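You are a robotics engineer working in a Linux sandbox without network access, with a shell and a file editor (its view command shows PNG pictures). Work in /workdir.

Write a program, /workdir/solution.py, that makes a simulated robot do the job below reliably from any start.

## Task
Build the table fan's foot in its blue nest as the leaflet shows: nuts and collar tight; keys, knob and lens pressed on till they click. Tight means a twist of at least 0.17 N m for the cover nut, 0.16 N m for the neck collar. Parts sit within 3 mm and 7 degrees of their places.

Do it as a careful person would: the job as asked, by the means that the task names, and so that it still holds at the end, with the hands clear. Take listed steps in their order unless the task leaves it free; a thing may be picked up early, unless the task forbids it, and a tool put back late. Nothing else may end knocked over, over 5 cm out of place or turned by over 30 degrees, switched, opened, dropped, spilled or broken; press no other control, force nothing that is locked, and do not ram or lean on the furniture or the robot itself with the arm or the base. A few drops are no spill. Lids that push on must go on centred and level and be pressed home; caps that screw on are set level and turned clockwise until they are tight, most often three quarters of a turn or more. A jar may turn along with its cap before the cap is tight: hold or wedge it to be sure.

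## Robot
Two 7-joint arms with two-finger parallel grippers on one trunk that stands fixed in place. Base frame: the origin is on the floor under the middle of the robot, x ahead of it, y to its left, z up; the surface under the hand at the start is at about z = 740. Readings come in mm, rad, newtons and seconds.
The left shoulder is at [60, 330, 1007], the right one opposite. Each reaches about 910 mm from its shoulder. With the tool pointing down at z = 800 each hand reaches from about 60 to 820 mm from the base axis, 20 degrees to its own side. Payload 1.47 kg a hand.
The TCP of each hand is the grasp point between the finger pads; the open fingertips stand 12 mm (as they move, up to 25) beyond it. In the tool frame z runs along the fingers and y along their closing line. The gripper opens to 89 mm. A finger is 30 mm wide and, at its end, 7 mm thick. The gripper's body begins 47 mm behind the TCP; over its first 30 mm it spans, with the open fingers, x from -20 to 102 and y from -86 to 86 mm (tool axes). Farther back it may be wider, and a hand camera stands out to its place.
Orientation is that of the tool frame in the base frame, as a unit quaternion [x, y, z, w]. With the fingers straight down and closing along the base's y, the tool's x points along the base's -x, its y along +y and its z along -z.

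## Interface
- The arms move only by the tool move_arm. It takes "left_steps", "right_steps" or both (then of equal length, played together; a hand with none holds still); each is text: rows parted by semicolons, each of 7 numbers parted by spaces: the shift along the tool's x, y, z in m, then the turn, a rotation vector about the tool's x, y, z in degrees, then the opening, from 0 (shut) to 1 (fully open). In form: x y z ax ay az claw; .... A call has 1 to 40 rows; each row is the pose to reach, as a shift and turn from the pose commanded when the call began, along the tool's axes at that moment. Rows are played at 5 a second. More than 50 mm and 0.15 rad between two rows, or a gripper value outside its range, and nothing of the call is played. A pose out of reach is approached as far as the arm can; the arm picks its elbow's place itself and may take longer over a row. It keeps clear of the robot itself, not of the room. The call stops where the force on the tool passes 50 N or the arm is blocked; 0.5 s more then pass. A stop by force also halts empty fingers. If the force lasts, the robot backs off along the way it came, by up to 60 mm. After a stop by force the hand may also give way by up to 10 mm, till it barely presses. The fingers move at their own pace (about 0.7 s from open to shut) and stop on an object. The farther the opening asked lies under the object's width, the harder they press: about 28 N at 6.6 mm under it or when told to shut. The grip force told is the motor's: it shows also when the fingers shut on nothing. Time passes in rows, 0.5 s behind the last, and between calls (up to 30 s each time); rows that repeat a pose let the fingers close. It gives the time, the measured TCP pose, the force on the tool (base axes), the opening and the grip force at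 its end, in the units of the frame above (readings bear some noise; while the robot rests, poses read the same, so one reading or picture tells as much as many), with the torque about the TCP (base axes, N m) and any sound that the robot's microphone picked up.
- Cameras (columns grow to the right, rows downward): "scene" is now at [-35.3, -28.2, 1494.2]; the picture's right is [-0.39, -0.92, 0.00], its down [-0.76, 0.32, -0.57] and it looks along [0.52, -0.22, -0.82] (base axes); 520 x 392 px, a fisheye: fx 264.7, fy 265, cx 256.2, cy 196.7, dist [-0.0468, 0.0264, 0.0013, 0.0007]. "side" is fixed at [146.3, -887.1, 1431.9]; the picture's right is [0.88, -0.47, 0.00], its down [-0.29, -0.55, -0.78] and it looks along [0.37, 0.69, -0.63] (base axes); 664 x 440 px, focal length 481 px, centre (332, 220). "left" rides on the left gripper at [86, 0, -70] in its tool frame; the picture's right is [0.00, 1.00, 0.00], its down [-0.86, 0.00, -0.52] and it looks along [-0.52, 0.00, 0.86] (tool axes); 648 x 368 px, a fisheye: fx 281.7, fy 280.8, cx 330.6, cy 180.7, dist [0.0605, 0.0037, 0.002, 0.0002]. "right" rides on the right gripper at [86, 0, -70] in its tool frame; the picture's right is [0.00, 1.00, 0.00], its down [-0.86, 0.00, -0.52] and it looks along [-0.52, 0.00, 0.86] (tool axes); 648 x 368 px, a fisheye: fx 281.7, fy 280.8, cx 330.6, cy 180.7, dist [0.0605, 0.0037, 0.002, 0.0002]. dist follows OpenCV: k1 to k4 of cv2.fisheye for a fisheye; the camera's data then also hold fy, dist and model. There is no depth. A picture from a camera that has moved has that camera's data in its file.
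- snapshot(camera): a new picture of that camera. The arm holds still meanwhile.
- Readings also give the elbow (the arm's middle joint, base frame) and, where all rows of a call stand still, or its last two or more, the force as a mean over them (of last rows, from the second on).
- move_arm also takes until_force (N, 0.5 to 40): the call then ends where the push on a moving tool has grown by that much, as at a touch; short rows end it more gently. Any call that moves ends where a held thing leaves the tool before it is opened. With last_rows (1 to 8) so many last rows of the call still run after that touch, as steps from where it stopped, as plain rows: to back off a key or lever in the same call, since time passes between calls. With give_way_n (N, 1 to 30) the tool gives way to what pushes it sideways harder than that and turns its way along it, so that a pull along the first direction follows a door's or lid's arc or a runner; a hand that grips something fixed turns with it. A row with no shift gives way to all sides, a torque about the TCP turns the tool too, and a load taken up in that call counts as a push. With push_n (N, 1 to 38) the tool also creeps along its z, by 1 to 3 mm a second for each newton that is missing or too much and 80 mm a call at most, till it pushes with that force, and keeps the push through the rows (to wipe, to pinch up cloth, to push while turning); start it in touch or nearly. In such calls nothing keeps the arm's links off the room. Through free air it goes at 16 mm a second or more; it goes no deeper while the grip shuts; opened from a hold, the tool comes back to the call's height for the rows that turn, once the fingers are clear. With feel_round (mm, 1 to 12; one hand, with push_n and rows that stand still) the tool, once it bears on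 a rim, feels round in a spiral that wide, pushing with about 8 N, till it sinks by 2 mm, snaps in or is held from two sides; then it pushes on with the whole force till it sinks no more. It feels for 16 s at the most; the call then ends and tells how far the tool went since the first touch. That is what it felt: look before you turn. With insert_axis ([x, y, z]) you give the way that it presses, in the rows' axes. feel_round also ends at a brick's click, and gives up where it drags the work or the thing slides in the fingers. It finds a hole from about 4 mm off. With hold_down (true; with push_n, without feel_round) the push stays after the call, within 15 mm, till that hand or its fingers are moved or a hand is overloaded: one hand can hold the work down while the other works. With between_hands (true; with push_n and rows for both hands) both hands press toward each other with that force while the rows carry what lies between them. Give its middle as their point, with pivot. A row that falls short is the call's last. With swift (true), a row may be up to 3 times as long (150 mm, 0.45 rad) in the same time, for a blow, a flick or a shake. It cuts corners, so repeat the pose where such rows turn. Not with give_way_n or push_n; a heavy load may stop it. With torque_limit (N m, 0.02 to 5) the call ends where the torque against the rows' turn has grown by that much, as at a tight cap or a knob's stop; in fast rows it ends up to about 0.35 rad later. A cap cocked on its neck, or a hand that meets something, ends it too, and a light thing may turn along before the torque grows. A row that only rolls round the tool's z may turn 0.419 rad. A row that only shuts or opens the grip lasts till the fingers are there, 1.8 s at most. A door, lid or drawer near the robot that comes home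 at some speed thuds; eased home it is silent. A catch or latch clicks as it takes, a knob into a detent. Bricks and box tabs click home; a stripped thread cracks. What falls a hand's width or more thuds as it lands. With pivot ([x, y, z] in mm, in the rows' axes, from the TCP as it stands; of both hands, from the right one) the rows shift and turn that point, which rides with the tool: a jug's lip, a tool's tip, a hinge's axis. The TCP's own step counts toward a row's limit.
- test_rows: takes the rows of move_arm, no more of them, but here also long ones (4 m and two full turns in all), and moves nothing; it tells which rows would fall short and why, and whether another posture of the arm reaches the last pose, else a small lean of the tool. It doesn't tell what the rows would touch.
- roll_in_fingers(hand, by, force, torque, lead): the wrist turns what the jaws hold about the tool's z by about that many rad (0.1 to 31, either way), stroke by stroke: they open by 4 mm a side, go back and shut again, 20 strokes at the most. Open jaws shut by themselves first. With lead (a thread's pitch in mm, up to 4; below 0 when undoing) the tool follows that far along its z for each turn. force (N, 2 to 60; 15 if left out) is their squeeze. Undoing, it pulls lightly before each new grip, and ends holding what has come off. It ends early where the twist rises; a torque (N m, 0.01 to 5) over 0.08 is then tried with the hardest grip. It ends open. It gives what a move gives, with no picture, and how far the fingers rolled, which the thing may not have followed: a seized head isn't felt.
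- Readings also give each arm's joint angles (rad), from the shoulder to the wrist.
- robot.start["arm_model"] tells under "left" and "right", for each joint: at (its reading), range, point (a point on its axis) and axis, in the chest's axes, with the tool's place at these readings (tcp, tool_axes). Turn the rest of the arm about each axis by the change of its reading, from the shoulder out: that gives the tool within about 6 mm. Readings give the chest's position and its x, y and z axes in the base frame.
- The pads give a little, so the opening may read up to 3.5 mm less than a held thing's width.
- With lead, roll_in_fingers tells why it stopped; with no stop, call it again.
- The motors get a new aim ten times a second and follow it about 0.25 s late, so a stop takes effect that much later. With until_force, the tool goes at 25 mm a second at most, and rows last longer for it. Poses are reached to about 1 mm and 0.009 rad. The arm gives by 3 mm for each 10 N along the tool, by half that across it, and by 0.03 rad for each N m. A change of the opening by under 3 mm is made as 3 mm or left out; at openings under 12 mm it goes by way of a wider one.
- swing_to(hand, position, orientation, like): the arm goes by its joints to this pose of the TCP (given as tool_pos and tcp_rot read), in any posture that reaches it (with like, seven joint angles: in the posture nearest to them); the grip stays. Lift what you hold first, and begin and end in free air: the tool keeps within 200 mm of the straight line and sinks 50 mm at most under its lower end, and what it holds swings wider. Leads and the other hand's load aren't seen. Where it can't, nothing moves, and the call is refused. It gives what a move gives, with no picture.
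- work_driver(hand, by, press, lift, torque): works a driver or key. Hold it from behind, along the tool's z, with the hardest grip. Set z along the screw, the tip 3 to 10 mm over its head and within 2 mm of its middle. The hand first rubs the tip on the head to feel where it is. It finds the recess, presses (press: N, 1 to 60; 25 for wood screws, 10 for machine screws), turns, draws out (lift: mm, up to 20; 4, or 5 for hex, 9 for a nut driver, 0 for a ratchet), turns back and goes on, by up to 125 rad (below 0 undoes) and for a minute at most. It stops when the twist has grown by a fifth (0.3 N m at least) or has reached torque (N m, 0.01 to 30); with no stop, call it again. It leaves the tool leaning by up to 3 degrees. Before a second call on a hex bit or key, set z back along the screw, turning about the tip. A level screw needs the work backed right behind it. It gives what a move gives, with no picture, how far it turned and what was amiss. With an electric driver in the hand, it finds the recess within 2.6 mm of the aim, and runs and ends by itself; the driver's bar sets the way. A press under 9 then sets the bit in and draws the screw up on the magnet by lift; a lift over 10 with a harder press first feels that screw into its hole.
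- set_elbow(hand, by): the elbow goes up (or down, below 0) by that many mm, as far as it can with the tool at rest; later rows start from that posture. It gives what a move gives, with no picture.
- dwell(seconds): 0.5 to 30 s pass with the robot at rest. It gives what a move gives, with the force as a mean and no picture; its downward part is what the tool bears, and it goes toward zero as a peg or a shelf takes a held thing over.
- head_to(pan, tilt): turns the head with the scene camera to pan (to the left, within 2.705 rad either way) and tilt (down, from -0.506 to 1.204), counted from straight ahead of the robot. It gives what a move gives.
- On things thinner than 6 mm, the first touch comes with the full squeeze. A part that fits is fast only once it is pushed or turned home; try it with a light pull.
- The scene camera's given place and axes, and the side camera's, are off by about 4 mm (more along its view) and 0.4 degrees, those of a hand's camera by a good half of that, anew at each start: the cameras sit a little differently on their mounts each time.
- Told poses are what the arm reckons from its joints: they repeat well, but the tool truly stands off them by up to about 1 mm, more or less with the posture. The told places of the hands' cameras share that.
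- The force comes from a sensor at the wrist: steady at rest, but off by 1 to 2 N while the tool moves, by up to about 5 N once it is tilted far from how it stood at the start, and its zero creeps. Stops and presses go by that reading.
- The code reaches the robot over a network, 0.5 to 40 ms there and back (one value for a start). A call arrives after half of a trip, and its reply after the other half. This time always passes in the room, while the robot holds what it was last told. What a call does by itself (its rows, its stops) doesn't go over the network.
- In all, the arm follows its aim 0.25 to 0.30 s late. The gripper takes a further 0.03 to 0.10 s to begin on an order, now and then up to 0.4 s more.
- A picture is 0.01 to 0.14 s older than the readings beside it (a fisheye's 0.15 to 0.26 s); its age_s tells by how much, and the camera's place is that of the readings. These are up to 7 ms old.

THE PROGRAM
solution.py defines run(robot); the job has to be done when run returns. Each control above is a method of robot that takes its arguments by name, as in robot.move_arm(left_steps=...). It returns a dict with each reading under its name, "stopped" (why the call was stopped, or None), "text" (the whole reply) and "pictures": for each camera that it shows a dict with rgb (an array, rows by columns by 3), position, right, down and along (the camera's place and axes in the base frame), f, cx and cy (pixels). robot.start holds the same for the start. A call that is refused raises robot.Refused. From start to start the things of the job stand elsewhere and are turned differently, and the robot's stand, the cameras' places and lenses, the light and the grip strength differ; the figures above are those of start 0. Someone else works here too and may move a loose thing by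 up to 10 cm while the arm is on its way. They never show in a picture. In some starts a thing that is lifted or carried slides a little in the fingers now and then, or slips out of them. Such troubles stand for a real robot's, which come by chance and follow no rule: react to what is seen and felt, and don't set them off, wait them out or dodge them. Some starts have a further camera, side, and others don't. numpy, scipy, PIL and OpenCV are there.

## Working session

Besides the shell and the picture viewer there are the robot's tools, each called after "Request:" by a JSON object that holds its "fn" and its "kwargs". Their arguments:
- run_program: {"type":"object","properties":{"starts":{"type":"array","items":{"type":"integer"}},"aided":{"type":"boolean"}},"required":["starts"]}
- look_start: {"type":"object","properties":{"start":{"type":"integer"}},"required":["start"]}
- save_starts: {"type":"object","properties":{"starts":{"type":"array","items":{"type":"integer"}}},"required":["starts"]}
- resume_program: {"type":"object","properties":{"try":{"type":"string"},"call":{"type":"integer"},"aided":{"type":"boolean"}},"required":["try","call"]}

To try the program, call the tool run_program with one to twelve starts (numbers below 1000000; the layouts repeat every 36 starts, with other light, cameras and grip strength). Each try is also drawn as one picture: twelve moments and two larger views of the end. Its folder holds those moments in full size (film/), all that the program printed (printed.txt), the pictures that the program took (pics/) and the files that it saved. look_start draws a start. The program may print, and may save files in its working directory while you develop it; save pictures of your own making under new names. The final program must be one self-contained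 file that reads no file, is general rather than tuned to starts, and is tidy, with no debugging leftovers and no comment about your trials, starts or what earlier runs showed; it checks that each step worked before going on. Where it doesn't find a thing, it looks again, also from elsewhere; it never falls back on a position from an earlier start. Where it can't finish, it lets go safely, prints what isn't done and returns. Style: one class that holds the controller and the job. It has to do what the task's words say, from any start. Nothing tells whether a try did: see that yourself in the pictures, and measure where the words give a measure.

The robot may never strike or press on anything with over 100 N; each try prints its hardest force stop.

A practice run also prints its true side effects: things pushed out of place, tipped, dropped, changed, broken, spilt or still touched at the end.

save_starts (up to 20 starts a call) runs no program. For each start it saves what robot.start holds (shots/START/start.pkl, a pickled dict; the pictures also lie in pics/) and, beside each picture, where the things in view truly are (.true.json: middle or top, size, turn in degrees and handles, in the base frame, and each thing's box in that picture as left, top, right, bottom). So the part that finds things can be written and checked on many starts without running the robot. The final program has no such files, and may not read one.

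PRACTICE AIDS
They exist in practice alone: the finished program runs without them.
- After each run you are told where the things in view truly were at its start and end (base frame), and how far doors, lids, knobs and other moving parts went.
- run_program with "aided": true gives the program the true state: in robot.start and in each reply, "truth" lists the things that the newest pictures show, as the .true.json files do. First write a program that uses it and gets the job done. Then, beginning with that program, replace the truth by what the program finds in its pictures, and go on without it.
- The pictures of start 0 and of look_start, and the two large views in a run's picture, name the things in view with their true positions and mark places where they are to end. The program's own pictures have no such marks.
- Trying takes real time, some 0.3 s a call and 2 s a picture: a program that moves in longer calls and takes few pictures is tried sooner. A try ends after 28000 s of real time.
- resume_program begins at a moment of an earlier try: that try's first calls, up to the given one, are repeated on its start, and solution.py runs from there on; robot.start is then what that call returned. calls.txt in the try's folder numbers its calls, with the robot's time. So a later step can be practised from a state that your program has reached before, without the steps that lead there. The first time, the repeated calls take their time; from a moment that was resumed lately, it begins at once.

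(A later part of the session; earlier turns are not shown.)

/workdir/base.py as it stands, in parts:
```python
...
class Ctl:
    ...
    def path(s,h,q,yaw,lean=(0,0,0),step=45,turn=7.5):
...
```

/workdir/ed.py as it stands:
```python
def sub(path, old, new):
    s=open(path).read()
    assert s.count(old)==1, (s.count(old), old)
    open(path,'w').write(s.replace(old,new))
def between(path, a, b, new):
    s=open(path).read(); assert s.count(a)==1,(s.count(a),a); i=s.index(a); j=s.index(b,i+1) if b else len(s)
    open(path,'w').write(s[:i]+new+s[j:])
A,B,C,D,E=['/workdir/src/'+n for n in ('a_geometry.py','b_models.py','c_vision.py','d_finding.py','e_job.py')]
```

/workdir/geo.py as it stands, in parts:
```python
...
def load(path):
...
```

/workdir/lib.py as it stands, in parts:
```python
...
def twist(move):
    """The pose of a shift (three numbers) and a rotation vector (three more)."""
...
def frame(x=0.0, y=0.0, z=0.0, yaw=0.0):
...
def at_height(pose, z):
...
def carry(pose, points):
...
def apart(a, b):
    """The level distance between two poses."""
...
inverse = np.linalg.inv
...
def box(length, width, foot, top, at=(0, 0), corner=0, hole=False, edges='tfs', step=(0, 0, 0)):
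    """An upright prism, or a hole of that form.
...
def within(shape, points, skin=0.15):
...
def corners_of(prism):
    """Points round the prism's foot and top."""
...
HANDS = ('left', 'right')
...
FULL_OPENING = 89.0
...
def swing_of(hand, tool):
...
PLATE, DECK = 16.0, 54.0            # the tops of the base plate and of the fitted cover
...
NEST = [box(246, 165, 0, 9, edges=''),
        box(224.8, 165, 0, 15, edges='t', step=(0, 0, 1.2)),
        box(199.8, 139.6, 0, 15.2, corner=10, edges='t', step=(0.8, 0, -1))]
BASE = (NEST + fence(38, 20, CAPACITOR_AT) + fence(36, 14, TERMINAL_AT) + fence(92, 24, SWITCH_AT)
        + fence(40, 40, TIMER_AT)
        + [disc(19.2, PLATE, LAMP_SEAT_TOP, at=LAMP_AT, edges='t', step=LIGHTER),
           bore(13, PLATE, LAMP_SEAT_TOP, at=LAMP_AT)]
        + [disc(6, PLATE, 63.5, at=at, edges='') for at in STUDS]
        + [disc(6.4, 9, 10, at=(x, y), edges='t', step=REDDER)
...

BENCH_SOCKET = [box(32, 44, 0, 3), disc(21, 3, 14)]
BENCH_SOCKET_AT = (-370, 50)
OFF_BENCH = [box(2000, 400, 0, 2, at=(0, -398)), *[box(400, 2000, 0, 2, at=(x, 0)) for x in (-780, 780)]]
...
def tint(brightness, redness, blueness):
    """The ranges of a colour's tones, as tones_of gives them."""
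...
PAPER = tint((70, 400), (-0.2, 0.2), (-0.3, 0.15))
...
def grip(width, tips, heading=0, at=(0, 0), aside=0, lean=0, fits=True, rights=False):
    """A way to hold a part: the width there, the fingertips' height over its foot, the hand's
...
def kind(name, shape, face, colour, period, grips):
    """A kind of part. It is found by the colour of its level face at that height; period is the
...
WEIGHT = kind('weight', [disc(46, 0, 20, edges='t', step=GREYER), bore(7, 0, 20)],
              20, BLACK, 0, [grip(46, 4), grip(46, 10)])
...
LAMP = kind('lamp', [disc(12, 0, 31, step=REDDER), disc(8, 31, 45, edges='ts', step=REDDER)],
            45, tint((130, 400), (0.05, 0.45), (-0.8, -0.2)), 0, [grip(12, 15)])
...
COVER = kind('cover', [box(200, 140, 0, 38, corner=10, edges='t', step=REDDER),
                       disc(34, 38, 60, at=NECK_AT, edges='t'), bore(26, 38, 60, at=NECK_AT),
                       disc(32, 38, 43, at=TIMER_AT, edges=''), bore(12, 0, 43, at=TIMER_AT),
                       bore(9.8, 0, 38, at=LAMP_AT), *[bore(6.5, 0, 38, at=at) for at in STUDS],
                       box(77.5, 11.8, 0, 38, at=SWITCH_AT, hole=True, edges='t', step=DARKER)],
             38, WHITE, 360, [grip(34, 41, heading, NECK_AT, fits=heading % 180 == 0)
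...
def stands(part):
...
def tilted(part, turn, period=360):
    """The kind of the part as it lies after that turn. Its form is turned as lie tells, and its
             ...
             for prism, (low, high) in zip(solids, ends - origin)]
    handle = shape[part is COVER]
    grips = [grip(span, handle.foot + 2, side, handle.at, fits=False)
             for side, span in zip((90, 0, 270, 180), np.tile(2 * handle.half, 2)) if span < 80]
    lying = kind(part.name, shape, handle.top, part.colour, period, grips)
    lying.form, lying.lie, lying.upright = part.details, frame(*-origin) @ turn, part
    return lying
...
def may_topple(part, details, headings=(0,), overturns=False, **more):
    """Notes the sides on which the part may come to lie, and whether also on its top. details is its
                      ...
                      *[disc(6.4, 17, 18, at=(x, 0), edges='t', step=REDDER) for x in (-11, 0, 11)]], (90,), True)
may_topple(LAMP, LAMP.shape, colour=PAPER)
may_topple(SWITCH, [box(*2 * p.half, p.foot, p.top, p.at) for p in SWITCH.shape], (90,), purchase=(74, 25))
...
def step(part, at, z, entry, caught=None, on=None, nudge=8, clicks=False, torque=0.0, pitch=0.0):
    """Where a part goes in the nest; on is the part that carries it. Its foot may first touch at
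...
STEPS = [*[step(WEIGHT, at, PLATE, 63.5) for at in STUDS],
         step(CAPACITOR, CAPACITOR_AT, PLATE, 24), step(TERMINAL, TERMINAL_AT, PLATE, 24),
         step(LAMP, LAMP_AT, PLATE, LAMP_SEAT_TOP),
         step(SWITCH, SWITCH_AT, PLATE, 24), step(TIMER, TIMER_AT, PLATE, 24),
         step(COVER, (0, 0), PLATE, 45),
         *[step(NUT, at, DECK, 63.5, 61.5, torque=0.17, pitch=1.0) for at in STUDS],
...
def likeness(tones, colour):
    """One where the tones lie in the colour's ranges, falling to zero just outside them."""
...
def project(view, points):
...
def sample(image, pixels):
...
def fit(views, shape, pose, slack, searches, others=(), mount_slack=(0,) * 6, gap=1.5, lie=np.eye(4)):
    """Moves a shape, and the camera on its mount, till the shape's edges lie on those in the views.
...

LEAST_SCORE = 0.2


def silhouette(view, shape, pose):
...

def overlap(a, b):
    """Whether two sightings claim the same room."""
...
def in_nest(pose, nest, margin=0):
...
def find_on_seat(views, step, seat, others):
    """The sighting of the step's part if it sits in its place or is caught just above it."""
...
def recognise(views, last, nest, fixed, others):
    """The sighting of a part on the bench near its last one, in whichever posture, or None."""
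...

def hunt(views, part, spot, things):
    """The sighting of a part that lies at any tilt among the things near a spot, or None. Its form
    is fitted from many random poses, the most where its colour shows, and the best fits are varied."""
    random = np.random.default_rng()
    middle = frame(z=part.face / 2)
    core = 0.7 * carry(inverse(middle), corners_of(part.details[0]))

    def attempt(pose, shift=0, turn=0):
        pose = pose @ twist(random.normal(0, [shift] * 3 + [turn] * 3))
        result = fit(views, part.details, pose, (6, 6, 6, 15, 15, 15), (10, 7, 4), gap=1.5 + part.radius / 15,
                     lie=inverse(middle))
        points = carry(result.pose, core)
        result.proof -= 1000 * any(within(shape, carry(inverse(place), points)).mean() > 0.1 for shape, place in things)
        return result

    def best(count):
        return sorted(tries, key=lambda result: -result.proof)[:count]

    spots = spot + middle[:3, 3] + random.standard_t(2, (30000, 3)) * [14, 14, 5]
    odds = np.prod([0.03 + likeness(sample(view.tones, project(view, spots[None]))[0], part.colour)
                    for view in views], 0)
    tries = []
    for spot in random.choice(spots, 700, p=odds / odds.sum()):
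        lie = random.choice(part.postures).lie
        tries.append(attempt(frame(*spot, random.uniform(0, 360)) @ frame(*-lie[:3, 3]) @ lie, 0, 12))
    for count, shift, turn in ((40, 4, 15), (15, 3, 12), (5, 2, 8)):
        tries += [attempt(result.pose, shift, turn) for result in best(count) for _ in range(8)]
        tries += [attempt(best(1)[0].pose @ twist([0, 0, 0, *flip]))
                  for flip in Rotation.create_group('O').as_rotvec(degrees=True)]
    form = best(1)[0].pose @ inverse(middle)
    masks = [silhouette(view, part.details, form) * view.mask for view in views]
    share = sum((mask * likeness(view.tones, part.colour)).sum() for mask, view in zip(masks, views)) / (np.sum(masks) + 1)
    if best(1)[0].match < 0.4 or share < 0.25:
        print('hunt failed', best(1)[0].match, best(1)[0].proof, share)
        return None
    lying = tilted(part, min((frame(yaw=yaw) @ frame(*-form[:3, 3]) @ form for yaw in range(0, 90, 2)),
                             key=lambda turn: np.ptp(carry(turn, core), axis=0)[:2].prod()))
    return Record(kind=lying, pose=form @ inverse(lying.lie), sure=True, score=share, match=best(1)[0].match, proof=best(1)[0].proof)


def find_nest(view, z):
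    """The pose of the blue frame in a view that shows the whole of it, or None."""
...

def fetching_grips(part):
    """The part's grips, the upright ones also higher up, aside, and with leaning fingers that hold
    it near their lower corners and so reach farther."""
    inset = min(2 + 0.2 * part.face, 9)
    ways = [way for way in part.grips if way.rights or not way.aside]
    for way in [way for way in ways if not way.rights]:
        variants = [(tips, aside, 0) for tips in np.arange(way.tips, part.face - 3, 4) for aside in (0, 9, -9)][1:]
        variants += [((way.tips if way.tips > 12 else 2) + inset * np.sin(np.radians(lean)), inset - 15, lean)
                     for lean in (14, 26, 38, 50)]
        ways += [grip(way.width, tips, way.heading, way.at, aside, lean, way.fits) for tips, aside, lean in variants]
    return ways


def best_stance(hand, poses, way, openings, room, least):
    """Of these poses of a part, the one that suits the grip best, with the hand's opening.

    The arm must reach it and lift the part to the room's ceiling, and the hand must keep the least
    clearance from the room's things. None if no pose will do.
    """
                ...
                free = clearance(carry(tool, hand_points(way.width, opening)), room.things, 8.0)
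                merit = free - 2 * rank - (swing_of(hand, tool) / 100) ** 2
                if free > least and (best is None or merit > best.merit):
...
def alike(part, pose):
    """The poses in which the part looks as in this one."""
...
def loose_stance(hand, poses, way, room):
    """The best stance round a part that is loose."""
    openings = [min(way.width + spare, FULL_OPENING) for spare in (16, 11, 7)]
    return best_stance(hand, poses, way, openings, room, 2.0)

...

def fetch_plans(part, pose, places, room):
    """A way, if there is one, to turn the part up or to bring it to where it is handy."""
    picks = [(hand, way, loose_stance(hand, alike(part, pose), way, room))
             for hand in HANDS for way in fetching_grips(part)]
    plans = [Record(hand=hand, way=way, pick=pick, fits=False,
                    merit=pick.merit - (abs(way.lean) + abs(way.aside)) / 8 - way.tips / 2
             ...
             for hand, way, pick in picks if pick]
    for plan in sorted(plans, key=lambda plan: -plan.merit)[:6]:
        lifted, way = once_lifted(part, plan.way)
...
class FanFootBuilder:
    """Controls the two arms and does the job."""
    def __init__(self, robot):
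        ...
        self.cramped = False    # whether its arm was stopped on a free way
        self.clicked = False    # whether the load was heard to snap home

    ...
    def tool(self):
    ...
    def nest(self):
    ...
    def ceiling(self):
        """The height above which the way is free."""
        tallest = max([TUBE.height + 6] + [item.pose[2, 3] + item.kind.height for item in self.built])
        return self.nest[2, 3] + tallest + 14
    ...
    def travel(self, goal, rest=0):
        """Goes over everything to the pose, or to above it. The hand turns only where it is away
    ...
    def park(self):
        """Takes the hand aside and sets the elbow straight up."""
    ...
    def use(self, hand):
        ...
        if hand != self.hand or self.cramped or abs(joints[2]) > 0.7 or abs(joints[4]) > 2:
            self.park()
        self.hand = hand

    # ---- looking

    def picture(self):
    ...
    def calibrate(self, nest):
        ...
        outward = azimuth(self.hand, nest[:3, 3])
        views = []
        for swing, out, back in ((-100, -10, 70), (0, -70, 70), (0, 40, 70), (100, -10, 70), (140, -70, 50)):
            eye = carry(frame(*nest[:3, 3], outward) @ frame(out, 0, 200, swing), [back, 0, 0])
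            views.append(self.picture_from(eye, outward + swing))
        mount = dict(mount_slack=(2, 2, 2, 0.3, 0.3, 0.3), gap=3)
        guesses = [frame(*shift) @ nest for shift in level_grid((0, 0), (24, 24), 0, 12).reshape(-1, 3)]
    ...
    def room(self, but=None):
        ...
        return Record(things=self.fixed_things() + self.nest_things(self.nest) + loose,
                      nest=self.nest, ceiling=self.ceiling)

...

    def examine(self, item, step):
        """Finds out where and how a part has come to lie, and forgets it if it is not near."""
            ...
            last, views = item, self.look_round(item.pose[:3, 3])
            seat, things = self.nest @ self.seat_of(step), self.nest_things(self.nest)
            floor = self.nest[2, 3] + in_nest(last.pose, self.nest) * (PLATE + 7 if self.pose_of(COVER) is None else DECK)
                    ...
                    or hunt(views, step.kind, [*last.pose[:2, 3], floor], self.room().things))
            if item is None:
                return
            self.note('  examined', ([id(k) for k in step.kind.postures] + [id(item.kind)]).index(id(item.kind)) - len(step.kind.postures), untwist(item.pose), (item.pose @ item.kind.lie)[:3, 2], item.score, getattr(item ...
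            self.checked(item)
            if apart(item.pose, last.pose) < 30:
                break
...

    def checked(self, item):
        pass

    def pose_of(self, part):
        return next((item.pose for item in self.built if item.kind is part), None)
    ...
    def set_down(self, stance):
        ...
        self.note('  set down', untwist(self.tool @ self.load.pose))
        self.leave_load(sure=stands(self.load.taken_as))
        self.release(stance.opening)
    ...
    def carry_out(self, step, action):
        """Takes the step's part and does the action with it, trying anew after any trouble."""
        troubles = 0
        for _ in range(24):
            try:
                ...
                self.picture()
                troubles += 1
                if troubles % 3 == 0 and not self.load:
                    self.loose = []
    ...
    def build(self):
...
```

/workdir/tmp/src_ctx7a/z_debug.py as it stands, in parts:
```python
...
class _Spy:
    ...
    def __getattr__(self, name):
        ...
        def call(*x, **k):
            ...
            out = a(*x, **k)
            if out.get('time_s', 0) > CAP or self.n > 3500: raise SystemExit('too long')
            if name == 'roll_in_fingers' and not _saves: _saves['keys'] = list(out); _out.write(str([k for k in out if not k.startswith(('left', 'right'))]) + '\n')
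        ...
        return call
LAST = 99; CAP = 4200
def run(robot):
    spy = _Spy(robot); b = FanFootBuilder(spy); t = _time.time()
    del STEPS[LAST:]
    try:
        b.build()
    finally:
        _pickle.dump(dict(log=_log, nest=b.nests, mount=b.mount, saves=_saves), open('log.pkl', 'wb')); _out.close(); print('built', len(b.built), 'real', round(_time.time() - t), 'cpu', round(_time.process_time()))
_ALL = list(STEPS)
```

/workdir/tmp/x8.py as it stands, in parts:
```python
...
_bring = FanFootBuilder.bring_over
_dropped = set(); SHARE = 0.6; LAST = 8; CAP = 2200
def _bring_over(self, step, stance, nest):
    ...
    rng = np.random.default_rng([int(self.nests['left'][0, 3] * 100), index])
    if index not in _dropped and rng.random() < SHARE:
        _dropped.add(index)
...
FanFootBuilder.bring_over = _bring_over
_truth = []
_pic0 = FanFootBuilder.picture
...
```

```bash
cd /workdir; cat > tmp/h4.py <<'EOF'
# dataset of looks at parts that lie tilted: tmp/tilted.pkl
import sys; sys.path.insert(0,'/workdir')
from tools import *
from lib import *
EP=[('025_start27','capacitor',290,305,(470,17,778)),('029_start12','capacitor',212,900,(554,52,776)),('029_start13','terminal block',485,505,(565,15,773)),('029_start13','lamp',625,1000,(540,-5,769)),
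('029_start16','weight',900,1500,(575,135,761)),('029_start17','capacitor',205,225,(629,0,771)),('029_start17','lamp',558,900,(583,13,762)),('029_start18','terminal block',470,490,(585,0,772)),
('029_start19','weight',123,160,(595,185,760)),('029_start19','weight',408,428,(575,-82,772)),('029_start19','weight',1200,1570,(686,-31,760)),('029_start20','capacitor',376,396,(575,-47,775)),('029_start20','lamp',678,1000,(539,-91,762)),
('029_start23','weight',193,212,(680,89,760)),('029_start23','switch',765,785,(539,174,776))]
out=[]
for run,part,a,b,c in EP:
    V,D=views_of('/workdir/runs/'+run); V=[v for v in V if v.where[0]=='look_round' and a<v.time<b]
    T=[]; i=0
    while i+2<len(V):
        if V[i+2].call-V[i].call<9 and V[i+2].time-V[i].time<16: T.append(V[i:i+3]); i+=3
        else: i+=1
    T=[t for t in T if np.hypot(*(t[1].tool[:2,3]-c[:2]))<90][:2]
    for t in T:
        out.append(dict(run=run,part=part,truth=np.array(c,float),time=t[0].time,nest=t[0].nest,built=t[0].built,loose=t[0].loose,spot=t[1].tool[:2,3],
            views=[dict({k:x for k,x in vars(v).items() if k in('pose','tool','opening','focal','centre','dist')},png=cv2.imencode('.png',v.rgb)[1]) for v in t]))
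pickle.dump(out,open('/workdir/tmp/tilted.pkl','wb')); print(len(out))
sheet([cv2.resize(crop(look_views(l)[0],frame(*l['truth']),None,65,2,zc=0),(190,190),interpolation=cv2.INTER_AREA) for l in out],7,labels=[f"{i} {l['run'][-2:]} {l['time']:.0f}" for i,l in enumerate(out)])
EOF
python3 tmp/h4.py
```

```text
15
```

View /workdir/tmp/a.png

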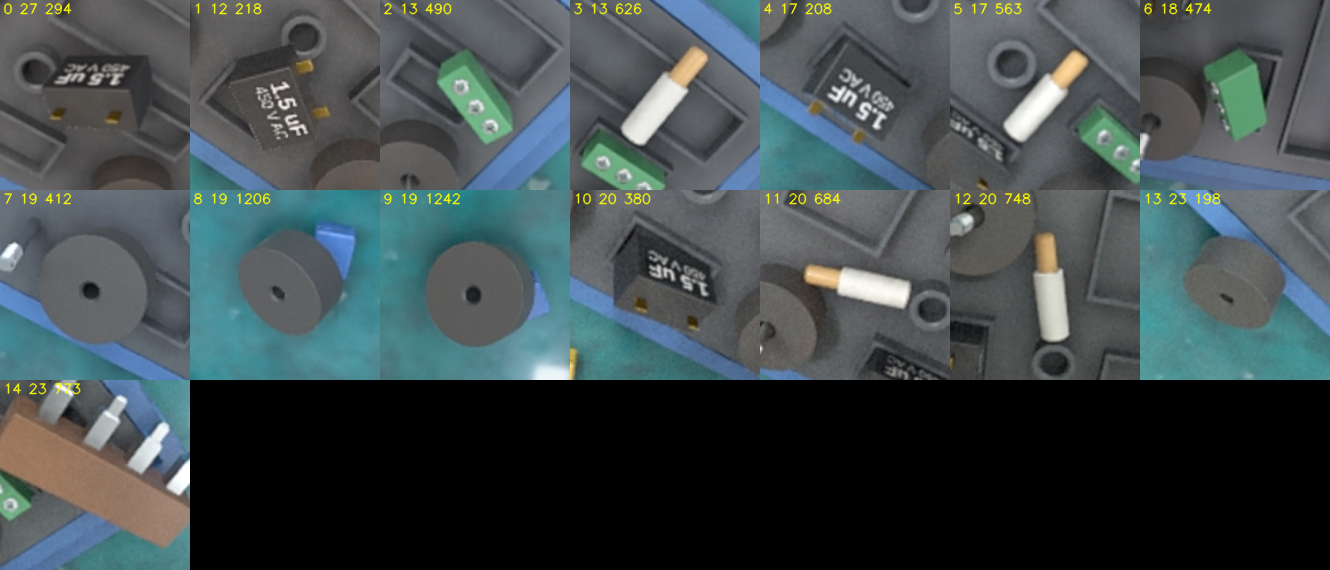

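```bash
cd /workdir; cat > tmp/e3.py <<'EOF'
import sys; sys.path.insert(0,'/workdir')
from ed import *
between(D,'def hunt(','def find_nest(','''def hunt(views, part, spot, things):
    """The sighting of a part that lies at any tilt among the things near a spot, or None. Its form
    is fitted from many random poses, the most where its colour shows, and the best fits are varied."""
    middle = frame(z=part.face / 2)
    core = 0.7 * carry(inverse(middle), corners_of(part.details[0]))
    likenesses = [likeness(view.tones, part.postures[-1].colour) * view.mask for view in views]

    def colour_at(points):
        return np.array([sample(image, project(view, points[None]))[0] for view, image in zip(views, likenesses)])

    def attempt(pose, shift=0, turn=0):
        pose = pose @ twist(RANDOM.normal(0, [shift] * 3 + [turn] * 3))
        result = fit(views, part.details, pose, (6, 6, 6, 15, 15, 15), (10, 7, 4), gap=1.5 + part.radius / 15,
                     lie=inverse(middle))
        points = carry(result.pose, core)
        if colour_at(points).mean() > 0.3 and not any(
                within(shape, carry(inverse(place), points)).mean() > 0.1 for shape, place in things):
            fits.append(result)
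            fits.sort(key=lambda other: -other.proof)

    fits = []
    spots = spot + middle[:3, 3] + RANDOM.standard_t(2, (30000, 3)) * [14, 14, 5]
    odds = np.prod(0.03 + colour_at(spots), 0)
    for spot in RANDOM.choice(spots, 700, p=odds / odds.sum()):
        lie = RANDOM.choice(part.postures).lie
        attempt(frame(*spot, RANDOM.uniform(0, 360)) @ frame(*-lie[:3, 3]) @ lie, 0, 20)
    for count, shift, turn in ((40, 4, 15), (15, 3, 12), (5, 2, 8)):
        for result in 8 * fits[:count]:
            attempt(result.pose, shift, turn)
        for result in fits[:2]:
            for flip in Rotation.create_group('O').as_rotvec(degrees=True):
                attempt(result.pose @ twist([0, 0, 0, *flip]))
    if not fits or fits[0].match < 0.4:
        return None
    form = fits[0].pose @ inverse(middle)
    lying = tilted(part, min((frame(yaw=yaw) @ frame(*-form[:3, 3]) @ form for yaw in range(0, 90, 2)),
                             key=lambda turn: np.ptp(carry(turn, core), axis=0)[:2].prod()))
    return Record(kind=lying, pose=form @ inverse(lying.lie), sure=True, score=fits[0].match, proof=fits[0].proof)


''')
sub(D,"LEAST_SCORE = 0.2\n","LEAST_SCORE = 0.2\nRANDOM = np.random.default_rng(0)\n")
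sub(B,"BENCH_SOCKET = [","BENCH = [box(2000, 2000, -200, 0)]\nBENCH_SOCKET = [")
sub(B,"may_topple(LAMP, LAMP.shape, colour=PAPER)","may_topple(LAMP, LAMP.shape, colour=tint((140, 400), (-0.2, 0.2), (-0.3, 0.15)))")
EOF
python3 tmp/e3.py; ./mk.sh
cat > tmp/h5.py <<'EOF'
import sys,time; sys.path.insert(0,'/workdir')
from tools import *
import lib
from lib import *
from multiprocessing import Pool
K=kinds(); L=pickle.load(open('/workdir/tmp/tilted.pkl','rb'))
def one(a):
    i,seed=a; cv2.setNumThreads(1); l=L[i]; V=look_views(l); part=K[l['part']]; nest=l['nest']; lib.RANDOM=np.random.default_rng(seed); t=time.time()
    things=[(BENCH,nest),(BASE,nest)]+[(K[n].shape,nest@p) for n,p in l['built']]+[(K[n].shape,p) for n,p in l['loose'] if np.hypot(*(p[:2,3]-l['truth'][:2]))>15]
    spot=[*l['spot'],nest[2,3]+23*in_nest(frame(*l['spot']),nest)]
    r=hunt(V,part,spot,things)
    if r is None: return i,'none',time.time()-t
    c=carry(r.pose@r.kind.lie,[0,0,part.height/2]); return i,f'd{np.linalg.norm(c-l["truth"]):.0f} m{r.score:.2f} p{r.proof:.0f}',time.time()-t
if __name__=='__main__':
    I=[int(x) for x in sys.argv[2:]] or range(len(L))
    with Pool(2) as p: R=p.map(one,[(i,s) for i in I for s in range(int(sys.argv[1]))],1)
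    for i in I: print(i,L[i]['part'],'|'.join(r[1] for r in R if r[0]==i),round(max(r[2] for r in R if r[0]==i)))
EOF
export OMP_NUM_THREADS=1; python3 tmp/h5.py 3
```

```text
0 capacitor d1 m0.52 p141|none|none 24
1 capacitor none|d9 m0.41 p45|none 24
2 terminal block d0 m0.74 p238|d0 m0.74 p240|d0 m0.75 p247 21
3 lamp d1 m0.72 p538|d1 m0.72 p536|d1 m0.72 p536 18
4 capacitor none|none|none 22
5 lamp d1 m0.62 p376|d1 m0.60 p368|d1 m0.62 p371 19
6 terminal block d1 m0.63 p113|d0 m0.62 p157|d1 m0.62 p137 22
7 weight d1 m0.74 p103|d1 m0.74 p102|d1 m0.74 p103 21
8 weight d2 m0.77 p116|d2 m0.77 p117|d2 m0.76 p116 21
9 weight d4 m0.79 p119|d4 m0.80 p122|d4 m0.79 p120 21
10 capacitor d2 m0.57 p181|d2 m0.58 p176|d2 m0.59 p210 24
11 lamp d2 m0.67 p437|d2 m0.67 p436|d2 m0.67 p433 19
12 lamp d3 m0.66 p449|d3 m0.66 p450|d3 m0.66 p453 19
13 weight d1 m0.76 p126|d1 m0.77 p124|d1 m0.76 p124 20
14 switch d12 m0.70 p155|d12 m0.70 p152|d12 m0.70 p156 39
```

```bash
cd /workdir; export OMP_NUM_THREADS=1; cp lib.py tmp/lib_keep.py
sed -i 's/fits.sort(key=lambda other: -other.proof)/fits.sort(key=lambda other: -other.proof - 300 * other.match)/' lib.py; python3 tmp/h5.py 6 0 1 4
cp tmp/lib_keep.py lib.py; sed -i 's/((40, 4, 15), (15, 3, 12), (5, 2, 8))/((20, 5, 20), (10, 5, 20), (10, 4, 15), (10, 4, 15), (10, 3, 12), (5, 2, 8))/; s/RANDOM.choice(spots, 700/RANDOM.choice(spots, 500/; s/(10, 7, 4), gap=1.5 + part/(12, 8, 6, 4, 3), gap=1.5 + part/' lib.py; python3 tmp/h5.py 6 0 1 4; cp tmp/lib_keep.py lib.py
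```

```text
0 capacitor d1 m0.53 p139|d1 m0.52 p141|none|none|d1 m0.52 p139|d1 m0.52 p142 25
1 capacitor d1 m0.59 p116|d1 m0.59 p113|d16 m0.40 p47|d58 m0.45 p4|d1 m0.61 p129|d5 m0.44 p136 25
4 capacitor d6 m0.47 p-8|d6 m0.52 p15|d10 m0.42 p-8|d90 m0.49 p10|none|none 23
0 capacitor none|d1 m0.52 p146|d1 m0.52 p142|d33 m0.42 p1|d1 m0.53 p143|d1 m0.52 p144 29
1 capacitor none|d5 m0.46 p149|d57 m0.46 p17|none|d1 m0.60 p130|d5 m0.46 p138 29
4 capacitor none|d2 m0.53 p77|none|none|none|none 29
```

```bash
cd /workdir; cat > tmp/e4.py <<'EOF'
import sys; sys.path.insert(0,'/workdir')
from ed import *
sub(D,"-other.proof)","-other.proof - 300 * other.match)")
sub(D,"((40, 4, 15), (15, 3, 12), (5, 2, 8))","((20, 5, 20), (12, 5, 20), (10, 4, 15), (8, 3, 12), (4, 2, 8))")
sub(D,"choice(spots, 700","choice(spots, 500")
sub(D,"for result in fits[:2]:","for result in fits[:1]:")
sub(D,"(10, 7, 4), gap=1.5 + part.radius / 15,\n                     lie","(12, 8, 6, 4, 3),\n                     gap=1.5 + part.radius / 15, lie")
sub(D,"fits[0].match < 0.4:","fits[0].match < 0.42 or fits[0].proof < part.radius:")
sub(D,"""        variants = [(tips, aside, 0) for tips in np.arange(way.tips, part.face - 3, 4) for aside in (0, 9, -9)][1:]
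""","""        variants = [(tips, share * (5 + part.radius / 2), 0)
                    for tips in np.arange(way.tips, part.face - 2, 3.5) for share in (0, 0.5, -0.5, 1, -1)][1:]
""")
sub(D,"""    openings = [min(way.width + spare, FULL_OPENING) for spare in (16, 11, 7)]
    return best_stance(hand, poses, way, openings, room, 2.0)""","""    openings = [min(way.width + spare, FULL_OPENING) for spare in (16, 11, 7 - room.daring)]
    return best_stance(hand, poses, way, openings, room, 2.0 - room.daring)""")
sub(D,"merit = free - 2 * rank - (swing_of(hand, tool) / 100) ** 2","merit = free - 2 * rank - (swing_of(hand, tool) / 100) ** 2 + room.daring * RANDOM.random()")
sub(E,"""        \"\"\"What the planning needs to know of the bench.\"\"\"""","""        \"\"\"What the planning needs to know of the bench. After troubles it dares more, and varies.\"\"\"""")
sub(E,"nest=self.nest, ceiling=self.ceiling)","nest=self.nest, ceiling=self.ceiling, daring=np.clip(0.7 * (self.troubles - 1), 0, 3))")
sub(E,"        self.clicked = False    #","        self.troubles = 0       # how often the present step has gone wrong\n        self.clicked = False    #")
sub(E,"        troubles = 0\n        for _ in range(24)","        self.troubles = 0\n        for _ in range(24)")
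sub(E,"                troubles += 1\n                if troubles % 3","                self.troubles += 1\n                if self.troubles % 3")
EOF
python3 tmp/e4.py; ./mk.sh
cat > tmp/h6.py <<'EOF'
# plans the pick for each tilted sample
import sys,time,os; sys.path.insert(0,'/workdir')
from tools import *
import lib
from lib import *
from multiprocessing import Pool
K=kinds(); L=pickle.load(open('/workdir/tmp/tilted.pkl','rb'))
def one(i):
    cv2.setNumThreads(1); l=L[i]; V=look_views(l); part=K[l['part']]; nest=l['nest']
    b=FanFootBuilder(Record(start={})); b.nests={h:nest for h in HANDS}; b.leaflet=frame(nest[0,3]+270,0,740); b.hand='left'
    b.built=[Record(kind=K[n],pose=p) for n,p in l['built']]; b.loose=[Record(kind=K[n],pose=p,sure=True) for n,p in l['loose'] if np.hypot(*(p[:2,3]-l['truth'][:2]))>15 and n!=l['part']]
    f=f'/workdir/tmp/hunted{i}.pkl'
    if not os.path.exists(f):
        for k in range(5):
            r=hunt(V,part,[*l['truth'][:2],l['truth'][2]-part.face/2],[(BENCH,nest)]+b.room().things)
            if r and np.linalg.norm(carry(r.pose@r.kind.lie,[0,0,part.height/2])-l['truth'])<(13 if i==14 else 5): break
        pickle.dump((r.pose,r.kind.lie),open(f,'wb'))
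    pose,lie=pickle.load(open(f,'rb')); out=[]
    for b.troubles in (1,2,3,4,6):
        it=Record(kind=tilted(part,frame(*-lie[:3,3])@lie),pose=pose,sure=True); b.loose.append(it); t=time.time()
        try:
            _,p=b.plan(STEPS[len(b.built)]); out.append(f'T{b.troubles} w{p.way.width:.0f} tips{p.way.tips:.0f}/{it.kind.face:.0f} a{p.way.aside:.0f} l{p.way.lean} o{p.pick.opening-p.way.width:.0f} m{p.pick.merit:.1f} t{time.time()-t:.0f}'); break
        except Trouble: pass
    return i,l['part'],out
with Pool(2) as p:
    for r in p.map(one,[0,1,2,3,5,6,7,8,10,11,13,14],1): print(*r)
EOF
export OMP_NUM_THREADS=1; python3 tmp/h6.py;  ./nn.sh 029_start23 410 1130 'seen\|tried\|>>\|nest \[' 130 | cut -c1-7,13-; ./nn.sh 029_start13 600 1000 'seen\|tried' 230 | grep -B2 "TROUBLE the arm" | head -8
```

```text
0 capacitor ['T1 w22 tips16/38 a9 l0 o16 m8.0 t2']
1 capacitor ['T1 w39 tips16/26 a0 l0 o16 m8.0 t2']
2 terminal block ['T1 w36 tips9/18 a0 l0 o16 m8.0 t2']
3 lamp ['T1 w12 tips9/14 a0 l0 o16 m6.8 t2']
5 lamp []
6 terminal block ['T1 w40 tips16/29 a8 l0 o16 m8.0 t3']
7 weight ['T1 w46 tips9/32 a-11 l0 o16 m7.7 t3']
8 weight ['T1 w50 tips2/41 a0 l0 o16 m7.9 t1']
10 capacitor ['T1 w24 tips16/36 a0 l0 o16 m7.7 t3']
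11 lamp ['T2 w12 tips9/12 a0 l0 o16 m1.7 t2']
13 weight ['T1 w46 tips2/39 a-11 l0 o16 m8.0 t2']
14 switch ['T1 w25 tips9/25 a14 l0 o16 m7.7 t1']
 412.9 DROP lamp 47.84 [-39.1 -3.22 89.3]
 416.1   lost at [587.2 136.5 829.4 0 0 9.98]
 416.1 TROUBLE the lamp slipped out
 428.9   examined -1 [617.9 276.2 739.9 0 0 -174.3] [-0.99 -0.10 0] 0.50 0.67 0
 428.9     truth off [0.04 0.46 0.13]
 443.7   examined -1 [617.7 275.9 739.9 0 0 -174.3] [-1.00 -0.10 0] 0.45 0.60 0
 443.7     truth off [0.29 0.80 0.13]
 443.7 lamp left w a-9 0 False [617.7 275.9 739.9 0 0 -174.3] -0.07
 458.8   astride [-0.31 1.08 0 0 0 0.41] 0.73 [-0.50 -0.20 -1.38 0 0 0.25] 0.74
 463.8 TROUBLE the lamp was not gripped well
 476.4   examined -1 [616.7 273.8 739.9 0 0 -173.8] [-0.99 -0.11 0] 0.44 0.61 0
 476.4     truth off [0.24 -0.06 0.13]
 476.4 lamp left w a-9 0 False [616.7 273.8 739.9 0 0 -173.8] 2.19
 491.4   astride [-0.45 -0.16 0 0 0 0.90] 0.75 [-0.44 -0.25 -0.05 0 0 0.43] 0.77
 495.6 TROUBLE the lamp was not gripped well
 551.3   examined -1 [612.9 273.3 739.9 0 0 -172.8] [-0.99 -0.13 0] 0.43 0.62 0
 551.3     truth off [0.02 0.58 0.13]
 551.3 lamp left w a-9 0 False [612.9 273.3 739.9 0 0 -172.8] 0.72
 565.5   astride [0.03 0.50 0 0 0 0.87] 0.01 [-0.18 0 -0.11 0 0 -0.21] 0.40
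 570.3 TROUBLE the lamp was not gripped well
 583.1   examined -1 [669.7 250.7 739.9 0 0 -147.2] [-0.84 -0.54 0] 0.62 0.70 0
 583.1     truth off [-0.78 0.08 0.13]
 598.4   examined -1 [669.2 250.6 739.9 0 0 -147.2] [-0.84 -0.54 0] 0.58 0.62 0
 598.4     truth off [-0.36 0.24 0.13]
 598.4 lamp left w a-9 0 False [669.2 250.6 739.9 0 0 -147.2] 3.72
 612.3   astride [1.53 0.16 0 0 0 -0.11] 0.70 [-0.27 0.03 0.43 0 0 -0.05] 0.65
 614.4   gripped 11.50 [0.00 0.51 0 0 0 -0.96] 0.51 [-0.08 0.51 -0.04 0.28 0.16 -0.96]
 626.9   set down [745.6 259.6 740.3 -0.36 0.44 167.9]
 647.9   examined -1 [744.8 259.8 739.9 0 0 169.0] [-0.98 0.19 0] 0.56 0.67 0
 647.9     truth off [0.06 0.84 0.13]
 647.9 lamp left w a 55 False [744.8 259.8 739.9 0 0 169.0] 13.84
 663.2   astride [0.06 0.37 0 0 0 0.05] 0.66 [-0.03 0.28 0.11 0 0 0.08] 0.63
 667.6   gripped 11.50 [-0.20 0.22 0 0 0 0.30] 0.51 [0.17 0.22 -0.51 -0.16 -0.20 0.30]
 682.2   set down [544.3 359.6 740.6 -0.81 0.63 -176.3]
 699.9   examined -2 [544.3 359.5 739.9] [0.00 0 1.00] 0.65 0.74 0
 699.9     truth off [-0.30 0.46 0.56]
 699.9 lamp left w12 a0 0 True [544.3 359.5 739.9] 10.92
 712.2   astride [-0.15 0.26 0] 0.25 [-0.06 0.03 -0.03] 0.48
 715.2   gripped 11.50 [-0.91 0.30 0] 0.31 [-0.51 0.30 0.33 0.23 0 0]
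 723.7   slide 0.25 11.50
 726.6   lowered [0.24 0.09 -10.25 0.21 -0.15 0.10] [-0.02 -0.63 0]
 734.4   pushed [-1.20 -0.67 0.35 0.23 -0.04 -0.01] [0.92 0.19 -0.60]
 741.1   inspected [-0.30 -0.21 -0.05] 0.79
 741.1 switch left w24 a0 0 True [732.5 388.6 739.6 0 0 88.2] 9.85
 754.0   astride [-0.41 -0.44 0 0 0 -0.08] 0.91 [-0.11 -0.29 0.38 0 0 -0.15] 0.82
 757.2   gripped 23.90 [-0.02 -0.04 0 0 0 0.27] 0.88 [-0.24 -0.04 0.04 0.08 -0.08 0.27]
 762.9 DROP switch 30.67 [-57.8 -24.00 89.8]
 765.8   lost at [554.6 156.8 829.9 0 0.25 88.0]
 765.8 TROUBLE the switch slipped out
 780.7   examined 0 [538.9 173.7 763.3 0 0 -70.0] [-0.94 -0.35 -0.01] 0.74 0.70 155.43
 780.7     truth off [0.32 0.47 0.57]
 780.7 switch left w a9 0 False [538.9 173.7 763.3 0 0 -70.0] -0.40
 822.8   astride [0 0.63 0 0 0 -2.03] 0.32 [0.18 0.12 1.34 0 0 0.04] 0.47
 829.3   gripped 29.20 [0.15 0.17 0 0 0 -0.26] 0.19 [0.00 0.17 -2.01 -0.01 0.41 -0.26]
 840.2   set down [465.1 219.2 741.3 0.35 0.18 -100.2]
 854.0   examined -1 [470.1 214.0 739.9 0 0 170.3] [-0.99 0.17 0] 0.73 0.73 0
 854.0     truth off [0.72 0.02 0.06]
 854.0 switch right w a0 0 False [470.1 214.0 739.9 0 0 170.3] 0.69
 873.5 TROUBLE the fingers met something on the way to the switch
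 926.3   examined -1 [474.0 212.3 739.9 0 0 169.1] [-0.98 0.19 0] 0.70 0.71 0
 926.3     truth off [0.73 0.38 0.06]
 926.3 switch right w a9 0 False [474.0 212.3 739.9 0 0 169.1] -2.81
 947.3 TROUBLE the fingers met something on the way to the switch
1002.9   examined -1 [474.2 212.4 739.9 0 0 169.1] [-0.98 0.19 0] 0.72 0.72 0
1002.9     truth off [0.56 0.34 0.06]
1002.9 switch right w a9 0 False [474.2 212.4 739.9 0 0 169.1] -2.99
1024.0 TROUBLE the fingers met something on the way to the switch
1078.5   examined -1 [479.7 209.0 739.9 0 0 165.2] [-0.97 0.26 0] 0.71 0.71 0
1078.5     truth off [-0.10 -0.05 0.06]
1078.5 switch right w a0 0 False [479.7 209.0 739.9 0 0 165.2] -7.12
1098.3   astride [0.01 0.07 0 0 0 0.03] 0.69 [0.03 0.29 -0.22 0 0 0.07] 0.69
1101.3   gripped 23.90 [0.02 -0.14 0 0 0 -0.05] 0.64 [0.02 0.18 0.05 0.11 -0.23 -0.05]
1112.9   set down [465.4 -40.3 739.9 -0.04 -0.45 -149.9]
 766.8 #442 TROUBLE no lamp was found within reach
 768.7 #444     >> left hand out of reach, approached as far as the arm can: row 3 (row 3: the arm is stretched; short by 28.0 mm and 0.0 rad)
 768.7 #444 TROUBLE the arm was stopped: out of reach
--
 889.2 #518 TROUBLE no lamp was found within reach
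 891.1 #520     >> left hand out of reach, approached as far as the arm can: row 3 (row 3: the arm is stretched; short by 28.0 mm and 0.0 rad)
 891.1 #520 TROUBLE the arm was stopped: out of reach
```

```bash
cd /workdir; cat > tmp/e5.py <<'EOF'
import sys; sys.path.insert(0,'/workdir')
from ed import *
sub(B,'''    handle = shape[part is COVER]
    grips = [grip(span, handle.foot + 2, side, handle.at, fits=False)
             for side, span in zip((90, 0, 270, 180), np.tile(2 * handle.half, 2)) if span < 80]
    lying = kind(part.name, shape, handle.top, part.colour, period, grips)
''','''    held = (ends[1] if part is COVER else np.vstack(ends)) - origin
    low, high = held.min(0), held.max(0)
    grips = [grip(span, low[2] + 2, side, (low + high)[:2] / 2, fits=False)
             for side, span in zip((90, 0, 270, 180), np.tile((high - low)[:2], 2)) if span < 80]
    lying = kind(part.name, shape, shape[0].top, part.colour, period, grips)
''')
between(D,"        variants = [(tips, share","        variants += [(","""        variants = [(tips, aside, 0) for tips in np.arange(way.tips, 0.8 * part.face, 1 + part.face / 9)
                    for aside in asides][1:]
""")
sub(D,"    ways = [way for way in part.grips if way.rights or not way.aside]\n","    asides = [k * (3 + part.radius / 5) for k in (0, 1, -1, 2, -2, 3, -3, 4, -4)][:3 if stands(part) else 9]\n    ways = [way for way in part.grips if way.rights or not way.aside]\n")
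between(D,"    plans = [Record(hand=hand, way=way, pick=pick, fits=False,","    for plan in sorted(","""    plans = [Record(hand=hand, way=way, pick=pick, fits=False, merit=pick.merit + firmness(part, way))
             for hand, way, pick in picks if pick]
""")
sub(D,"def fetch_plans(",'''def firmness(part, way):
    """A grip's own merit: it is best low, central and upright, unless it rights the part."""
    height = way.tips / 4 + 3 * max(way.tips - part.face / 2, 0)
    return 20 * way.rights + 2 * way.fits - height - (way.aside / 8) ** 2 - abs(way.lean) / 8 - way.width / 20


def fetch_plans(''')
sub(E,'''        views = []
        for hand in sorted(HANDS, key=lambda hand: hand != self.hand):
            self.use(hand)
            self.travel(at_height(self.tool, self.nest[2, 3] + 200))
''','''        self.park()
        views = []
        for hand in HANDS:
            self.use(hand)
''')
between(E,"            seat, things = self.nest @","            if item is None:\n                return\n","""            item = self.identify(views, last, step)
""")
sub(E,"    def examine(self, item, step):",'''    def identify(self, views, last, step):
        """The sighting of the step's part near its last one: in its place, flat on the bench, or tilted."""
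        seat = self.nest @ self.seat_of(step)
        item = (apart(last.pose, seat) < 40 and find_on_seat(views, step, seat, self.nest_things(self.nest))
                or recognise(views, last, self.nest, self.fixed_things(), self.loose))
        if item and item.score > 0.42:
            return item
        near = (item or last).pose
        floor = self.nest[2, 3] + in_nest(near, self.nest) * (PLATE + 7 if self.pose_of(COVER) is None else DECK)
        other = hunt(views, step.kind, [*near[:2, 3], floor], [(BENCH, self.nest), *self.room().things])
        return other if other and not (item and abs(top_of(other) - top_of(item)) < 3) else item

    def examine(self, item, step):''')
sub(D,"def overlap(a, b):",'''def top_of(item):
    return item.pose[2, 3] + item.kind.height


def overlap(a, b):''')
sub(E,"[item.pose[2, 3] + item.kind.height for item in self.built]","[top_of(item) for item in self.built]")
sub(E,"self.leave_load(sure=stands(self.load.taken_as))","self.leave_load(sure=stands(self.load.taken_as) and self.rise_over(goal) < 4)")
EOF
python3 tmp/e5.py; ./mk.sh; export OMP_NUM_THREADS=1; python3 tmp/h6.py
cat > tmp/h7.py <<'EOF'
# does the hunt override right answers of the recogniser?
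import sys,time,collections; sys.path.insert(0,'/workdir')
from tools import *
from lib import *
from multiprocessing import Pool
K=kinds()
def one(l):
    cv2.setNumThreads(1)
    V=look_views(l); part=K[l['part']]; nest=l['nest']; t=time.time()
    if 'truth' in l: l['expect']=frame(*l['truth'][:2],740); l['label']=-1; l['start']=l['run']
    others=[Record(kind=K[n],pose=p) for n,p in l['loose'] if apart(p,l['expect'])>28]
    fixed=[(NEST,nest),(OFF_BENCH,nest),(BENCH_SOCKET,nest@frame(*BENCH_SOCKET_AT,yaw=90))]
    last=Record(kind=part,pose=l['expect']@frame(y=25))
    it=recognise(V,last,nest,fixed,others); post=it and [k is it.kind for k in part.postures].index(True)
    if l['label']<0: return it and f"tilted {l['part']} {it.score:.2f}"
    if it and it.score>0.42: return None
    h=hunt(V,part,[*(it or last).pose[:2,3],nest[2,3]],[(BENCH,nest)]+fixed+[(o.kind.shape,o.pose) for o in others])
    over=bool(h) and not (it and abs(top_of(h)-top_of(it))<3)
    if post==l['label'] and not over: return '.'
    return f"{l['part']} s{l['start']} {l['time']:.0f} lab{l['label']} rec{post} {it.score if it else 0:.2f} "+(f"OVER d{apart(h.pose,l['expect']):.0f} top{top_of(h)-nest[2,3]:.0f}/{part.postures[l['label']].height:.0f} m{h.score:.2f} p{h.proof:.0f}" if over else '')
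if __name__=='__main__':
    with Pool(2) as p: R=p.map(one,pickle.load(open('/workdir/tmp/tilted.pkl','rb'))+looks(),1)
    print(R.count('.'),'kept'); print('\n'.join(sorted(r for r in R if r and r!='.')))
EOF
timeout 3000 python3 tmp/h7.py > tmp/h7.txt 2>&1 &
```

```text
0 capacitor ['T1 w22 tips18/38 a8 l0 o16 m8.0 t3']
1 capacitor ['T1 w34 tips14/26 a0 l0 o16 m7.4 t3']
2 terminal block ['T1 w15 tips8/18 a7 l0 o16 m7.9 t3']
3 lamp ['T1 w12 tips7/14 a0 l0 o16 m5.0 t3']
5 lamp ['T6 w12 tips7/13 a25 l0 o4 m-4.2 t3']
6 terminal block ['T1 w40 tips15/29 a8 l0 o16 m7.6 t4']
7 weight ['T1 w46 tips7/32 a-10 l0 o16 m6.8 t4']
8 weight ['T1 w50 tips2/41 a0 l0 o16 m7.9 t1']
10 capacitor ['T1 w24 tips17/36 a0 l0 o16 m7.7 t3']
11 lamp ['T2 w12 tips9/12 a6 l0 o16 m1.6 t3']
13 weight ['T1 w46 tips2/39 a-10 l0 o16 m6.9 t2']
14 switch ['T1 w48 tips9/25 a13 l0 o16 m7.7 t1']
```

```bash
cd /workdir; for i in $(seq 56); do [ -s tmp/h7.txt ] && break; sleep 10; done; cat tmp/h7.txt
```

```text
18 kept
capacitor s27 874 lab1 rec2 0.29 OVER d1 top42/20 m0.62 p108
knob s25 1039 lab2 rec0 0.15 OVER d4 top29/17 m0.72 p144
knob s33 1115 lab1 rec0 0.18 OVER d2 top28/28 m0.71 p87
lens s27 1316 lab1 rec1 0.23 OVER d2 top29/15 m0.64 p50
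tilted capacitor 0.29
tilted weight 0.15
tilted weight 0.16
tilted weight 0.17
tube s24 774 lab1 rec1 0.39 OVER d1 top29/25 m0.53 p97
tube s31 673 lab1 rec1 0.37 OVER d5 top30/25 m0.52 p67
```

```bash
cd /workdir; cat > tmp/e6.py <<'EOF'
import sys; sys.path.insert(0,'/workdir')
from ed import *
between(D,'def fetching_grips(part):','def best_stance(','''def fetching_grips(part):
    """The part's grips, each with its cost. The upright ones also serve higher up, aside, and with
    leaning fingers that hold the part near their lower corners and so reach farther."""
    inset = min(2 + 0.2 * part.face, 9)
    asides = (3 + part.radius / 5) * np.array([0, 1, -1] if stands(part) else range(-4, 5))
    ways = [(way, abs(way.lean) / 8 - 20) for way in part.grips if way.rights]
    for way in [way for way in part.grips if not way.aside]:
        variants = [(tips, aside, 0, (tips - way.tips) * (2 if tips > part.face / 2 else 0.25) + (aside / 5) ** 2)
                    for tips in np.arange(way.tips, max(0.8 * part.face, way.tips + 1), 1 + part.face / 9)
                    for aside in asides]
        variants += [((way.tips if way.tips > 12 else 2) + inset * np.sin(np.radians(lean)), inset - 15, lean, lean / 8)
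                     for lean in (14, 26, 38, 50)]
        ways += [(grip(way.width, tips, way.heading, way.at, aside, lean, way.fits),
                  cost + 2 * (not way.fits) + way.width / 30) for tips, aside, lean, cost in variants]
    return ways


''')
between(D,"def firmness(","def fetch_plans(","")
between(D,"    picks = [(hand, way, loose_stance(hand, alike(part, pose), way, room))\n             for hand in HANDS for way in fetching","    for plan in sorted(",'''    poses = alike(part, pose)
    picks = [(hand, way, cost, loose_stance(hand, poses, way, room))
             for hand in HANDS for way, cost in fetching_grips(part)]
    plans = [Record(hand=hand, way=way, pick=pick, fits=False, merit=pick.merit - cost)
             for hand, way, cost, pick in picks if pick]
''')
sub(E,"top_of(item)) < 3)","top_of(item)) < 4.5)")
EOF
python3 tmp/e6.py
python3 - <<'EOF'
s=open('/workdir/src/z_debug.py').read()
s=s.replace("    del STEPS[LAST:]\n","").replace("if out.get('time_s', 0) > CAP or self.n > 3500: raise SystemExit('too long')","if out.get('time_s', 0) > CAP or self.n > 3500 or len(self.b.built) >= LAST or self.b.troubles > MOST: raise _Stop()")
s=s.replace("b = FanFootBuilder(spy); t","b = spy.b = FanFootBuilder(spy); t").replace("        b.build()\n    finally:","        b.build()\n    except _Stop:\n        _sys.stdout.write('cut short\\n')\n    finally:")
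s=s.replace("LAST = 99; CAP = 4200","class _Stop(BaseException): pass\nLAST = 99; CAP = 4200; MOST = 99")
s=s.replace("print('built', len(b.built), 'real', round(_time.time() - t), 'cpu', round(_time.process_time()))","_sys.stdout.write(f'built {len(b.built)} real {round(_time.time() - t)} cpu {round(_time.process_time())}\\n')")
open('/workdir/src/z_debug.py','w').write(s)
s=open('/workdir/tmp/x11.py').read()
s=s.replace("SHARE = 0.6; LAST = 8; CAP = 2200","SHARE = 0.4; CAP = 4000; MOST = 9\ndef print(*a): pass")
s=s.replace("rng.random() < SHARE:","rng.random() < SHARE * (0.5 if step.kind is WEIGHT else 1):")
s=s[:s.index('_truth = []')]
open('/workdir/tmp/x11.py','w').write(s)
from ed import *
sub(E,"            self.checked(item)\n","")
sub(E,"    def checked(self, item):\n        pass\n\n","")
EOF
(cat tmp/x11.py; echo "CAP = 330; SHARE = 2") > tmp/x8.py; ./mk.sh tmp/x8.py; export OMP_NUM_THREADS=1; python3 tmp/h6.py; (python3 tmp/t11.py 3 7 &  python3 tmp/t11.py 5 12; wait)
```

```text
0 capacitor ['T1 w22 tips18/38 a0 l0 o16 m6.5 t3']
1 capacitor ['T1 w34 tips10/26 a0 l0 o16 m3.5 t3']
2 terminal block ['T1 w36 tips8/18 a0 l0 o16 m8.0 t3']
3 lamp ['T1 w12 tips5/14 a0 l0 o16 m2.4 t3']
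5 lamp ['T6 w12 tips7/13 a25 l0 o4 m-2.6 t4']
6 terminal block ['T1 w40 tips10/29 a0 l0 o16 m3.4 t4']
7 weight ['T1 w46 tips16/32 a0 l0 o16 m6.0 t4']
8 weight ['T1 w50 tips2/41 a0 l0 o16 m7.9 t2']
10 capacitor ['T1 w24 tips17/36 a0 l0 o16 m7.7 t4']
11 lamp ['T2 w12 tips9/12 a6 l0 o16 m2.1 t3']
13 weight ['T1 w46 tips2/39 a-10 l0 o16 m6.9 t3']
14 switch ['T1 w48 tips6/25 a0 l0 o11 m1.6 t1']
5 [535.  50.] t30 capa:l0,l-35, lamp:l0,l-35, swit:l0,l55, nut:l0,l55,l55, whit:l0,l-35, tube:r38,r55,
12 [536.  50.] t31 capa:l0,l-35, lamp:l0,l55, swit:r26,l-35, nut:l55,l55, whit:l0,r55, tube:r55,
3 [485. -50.] t82 capa:l0,l-35, lamp:l0,l55, swit:l0,l55, nut:l0,l55,l55, whit:l0,l55, tube:r0,r55,
7 [585. -99.] t29 capa:l0,l55, lamp:l0,l55, swit:l0,l55, nut:r55,r55, whit:r0,r55, tube:r0,r55,
```

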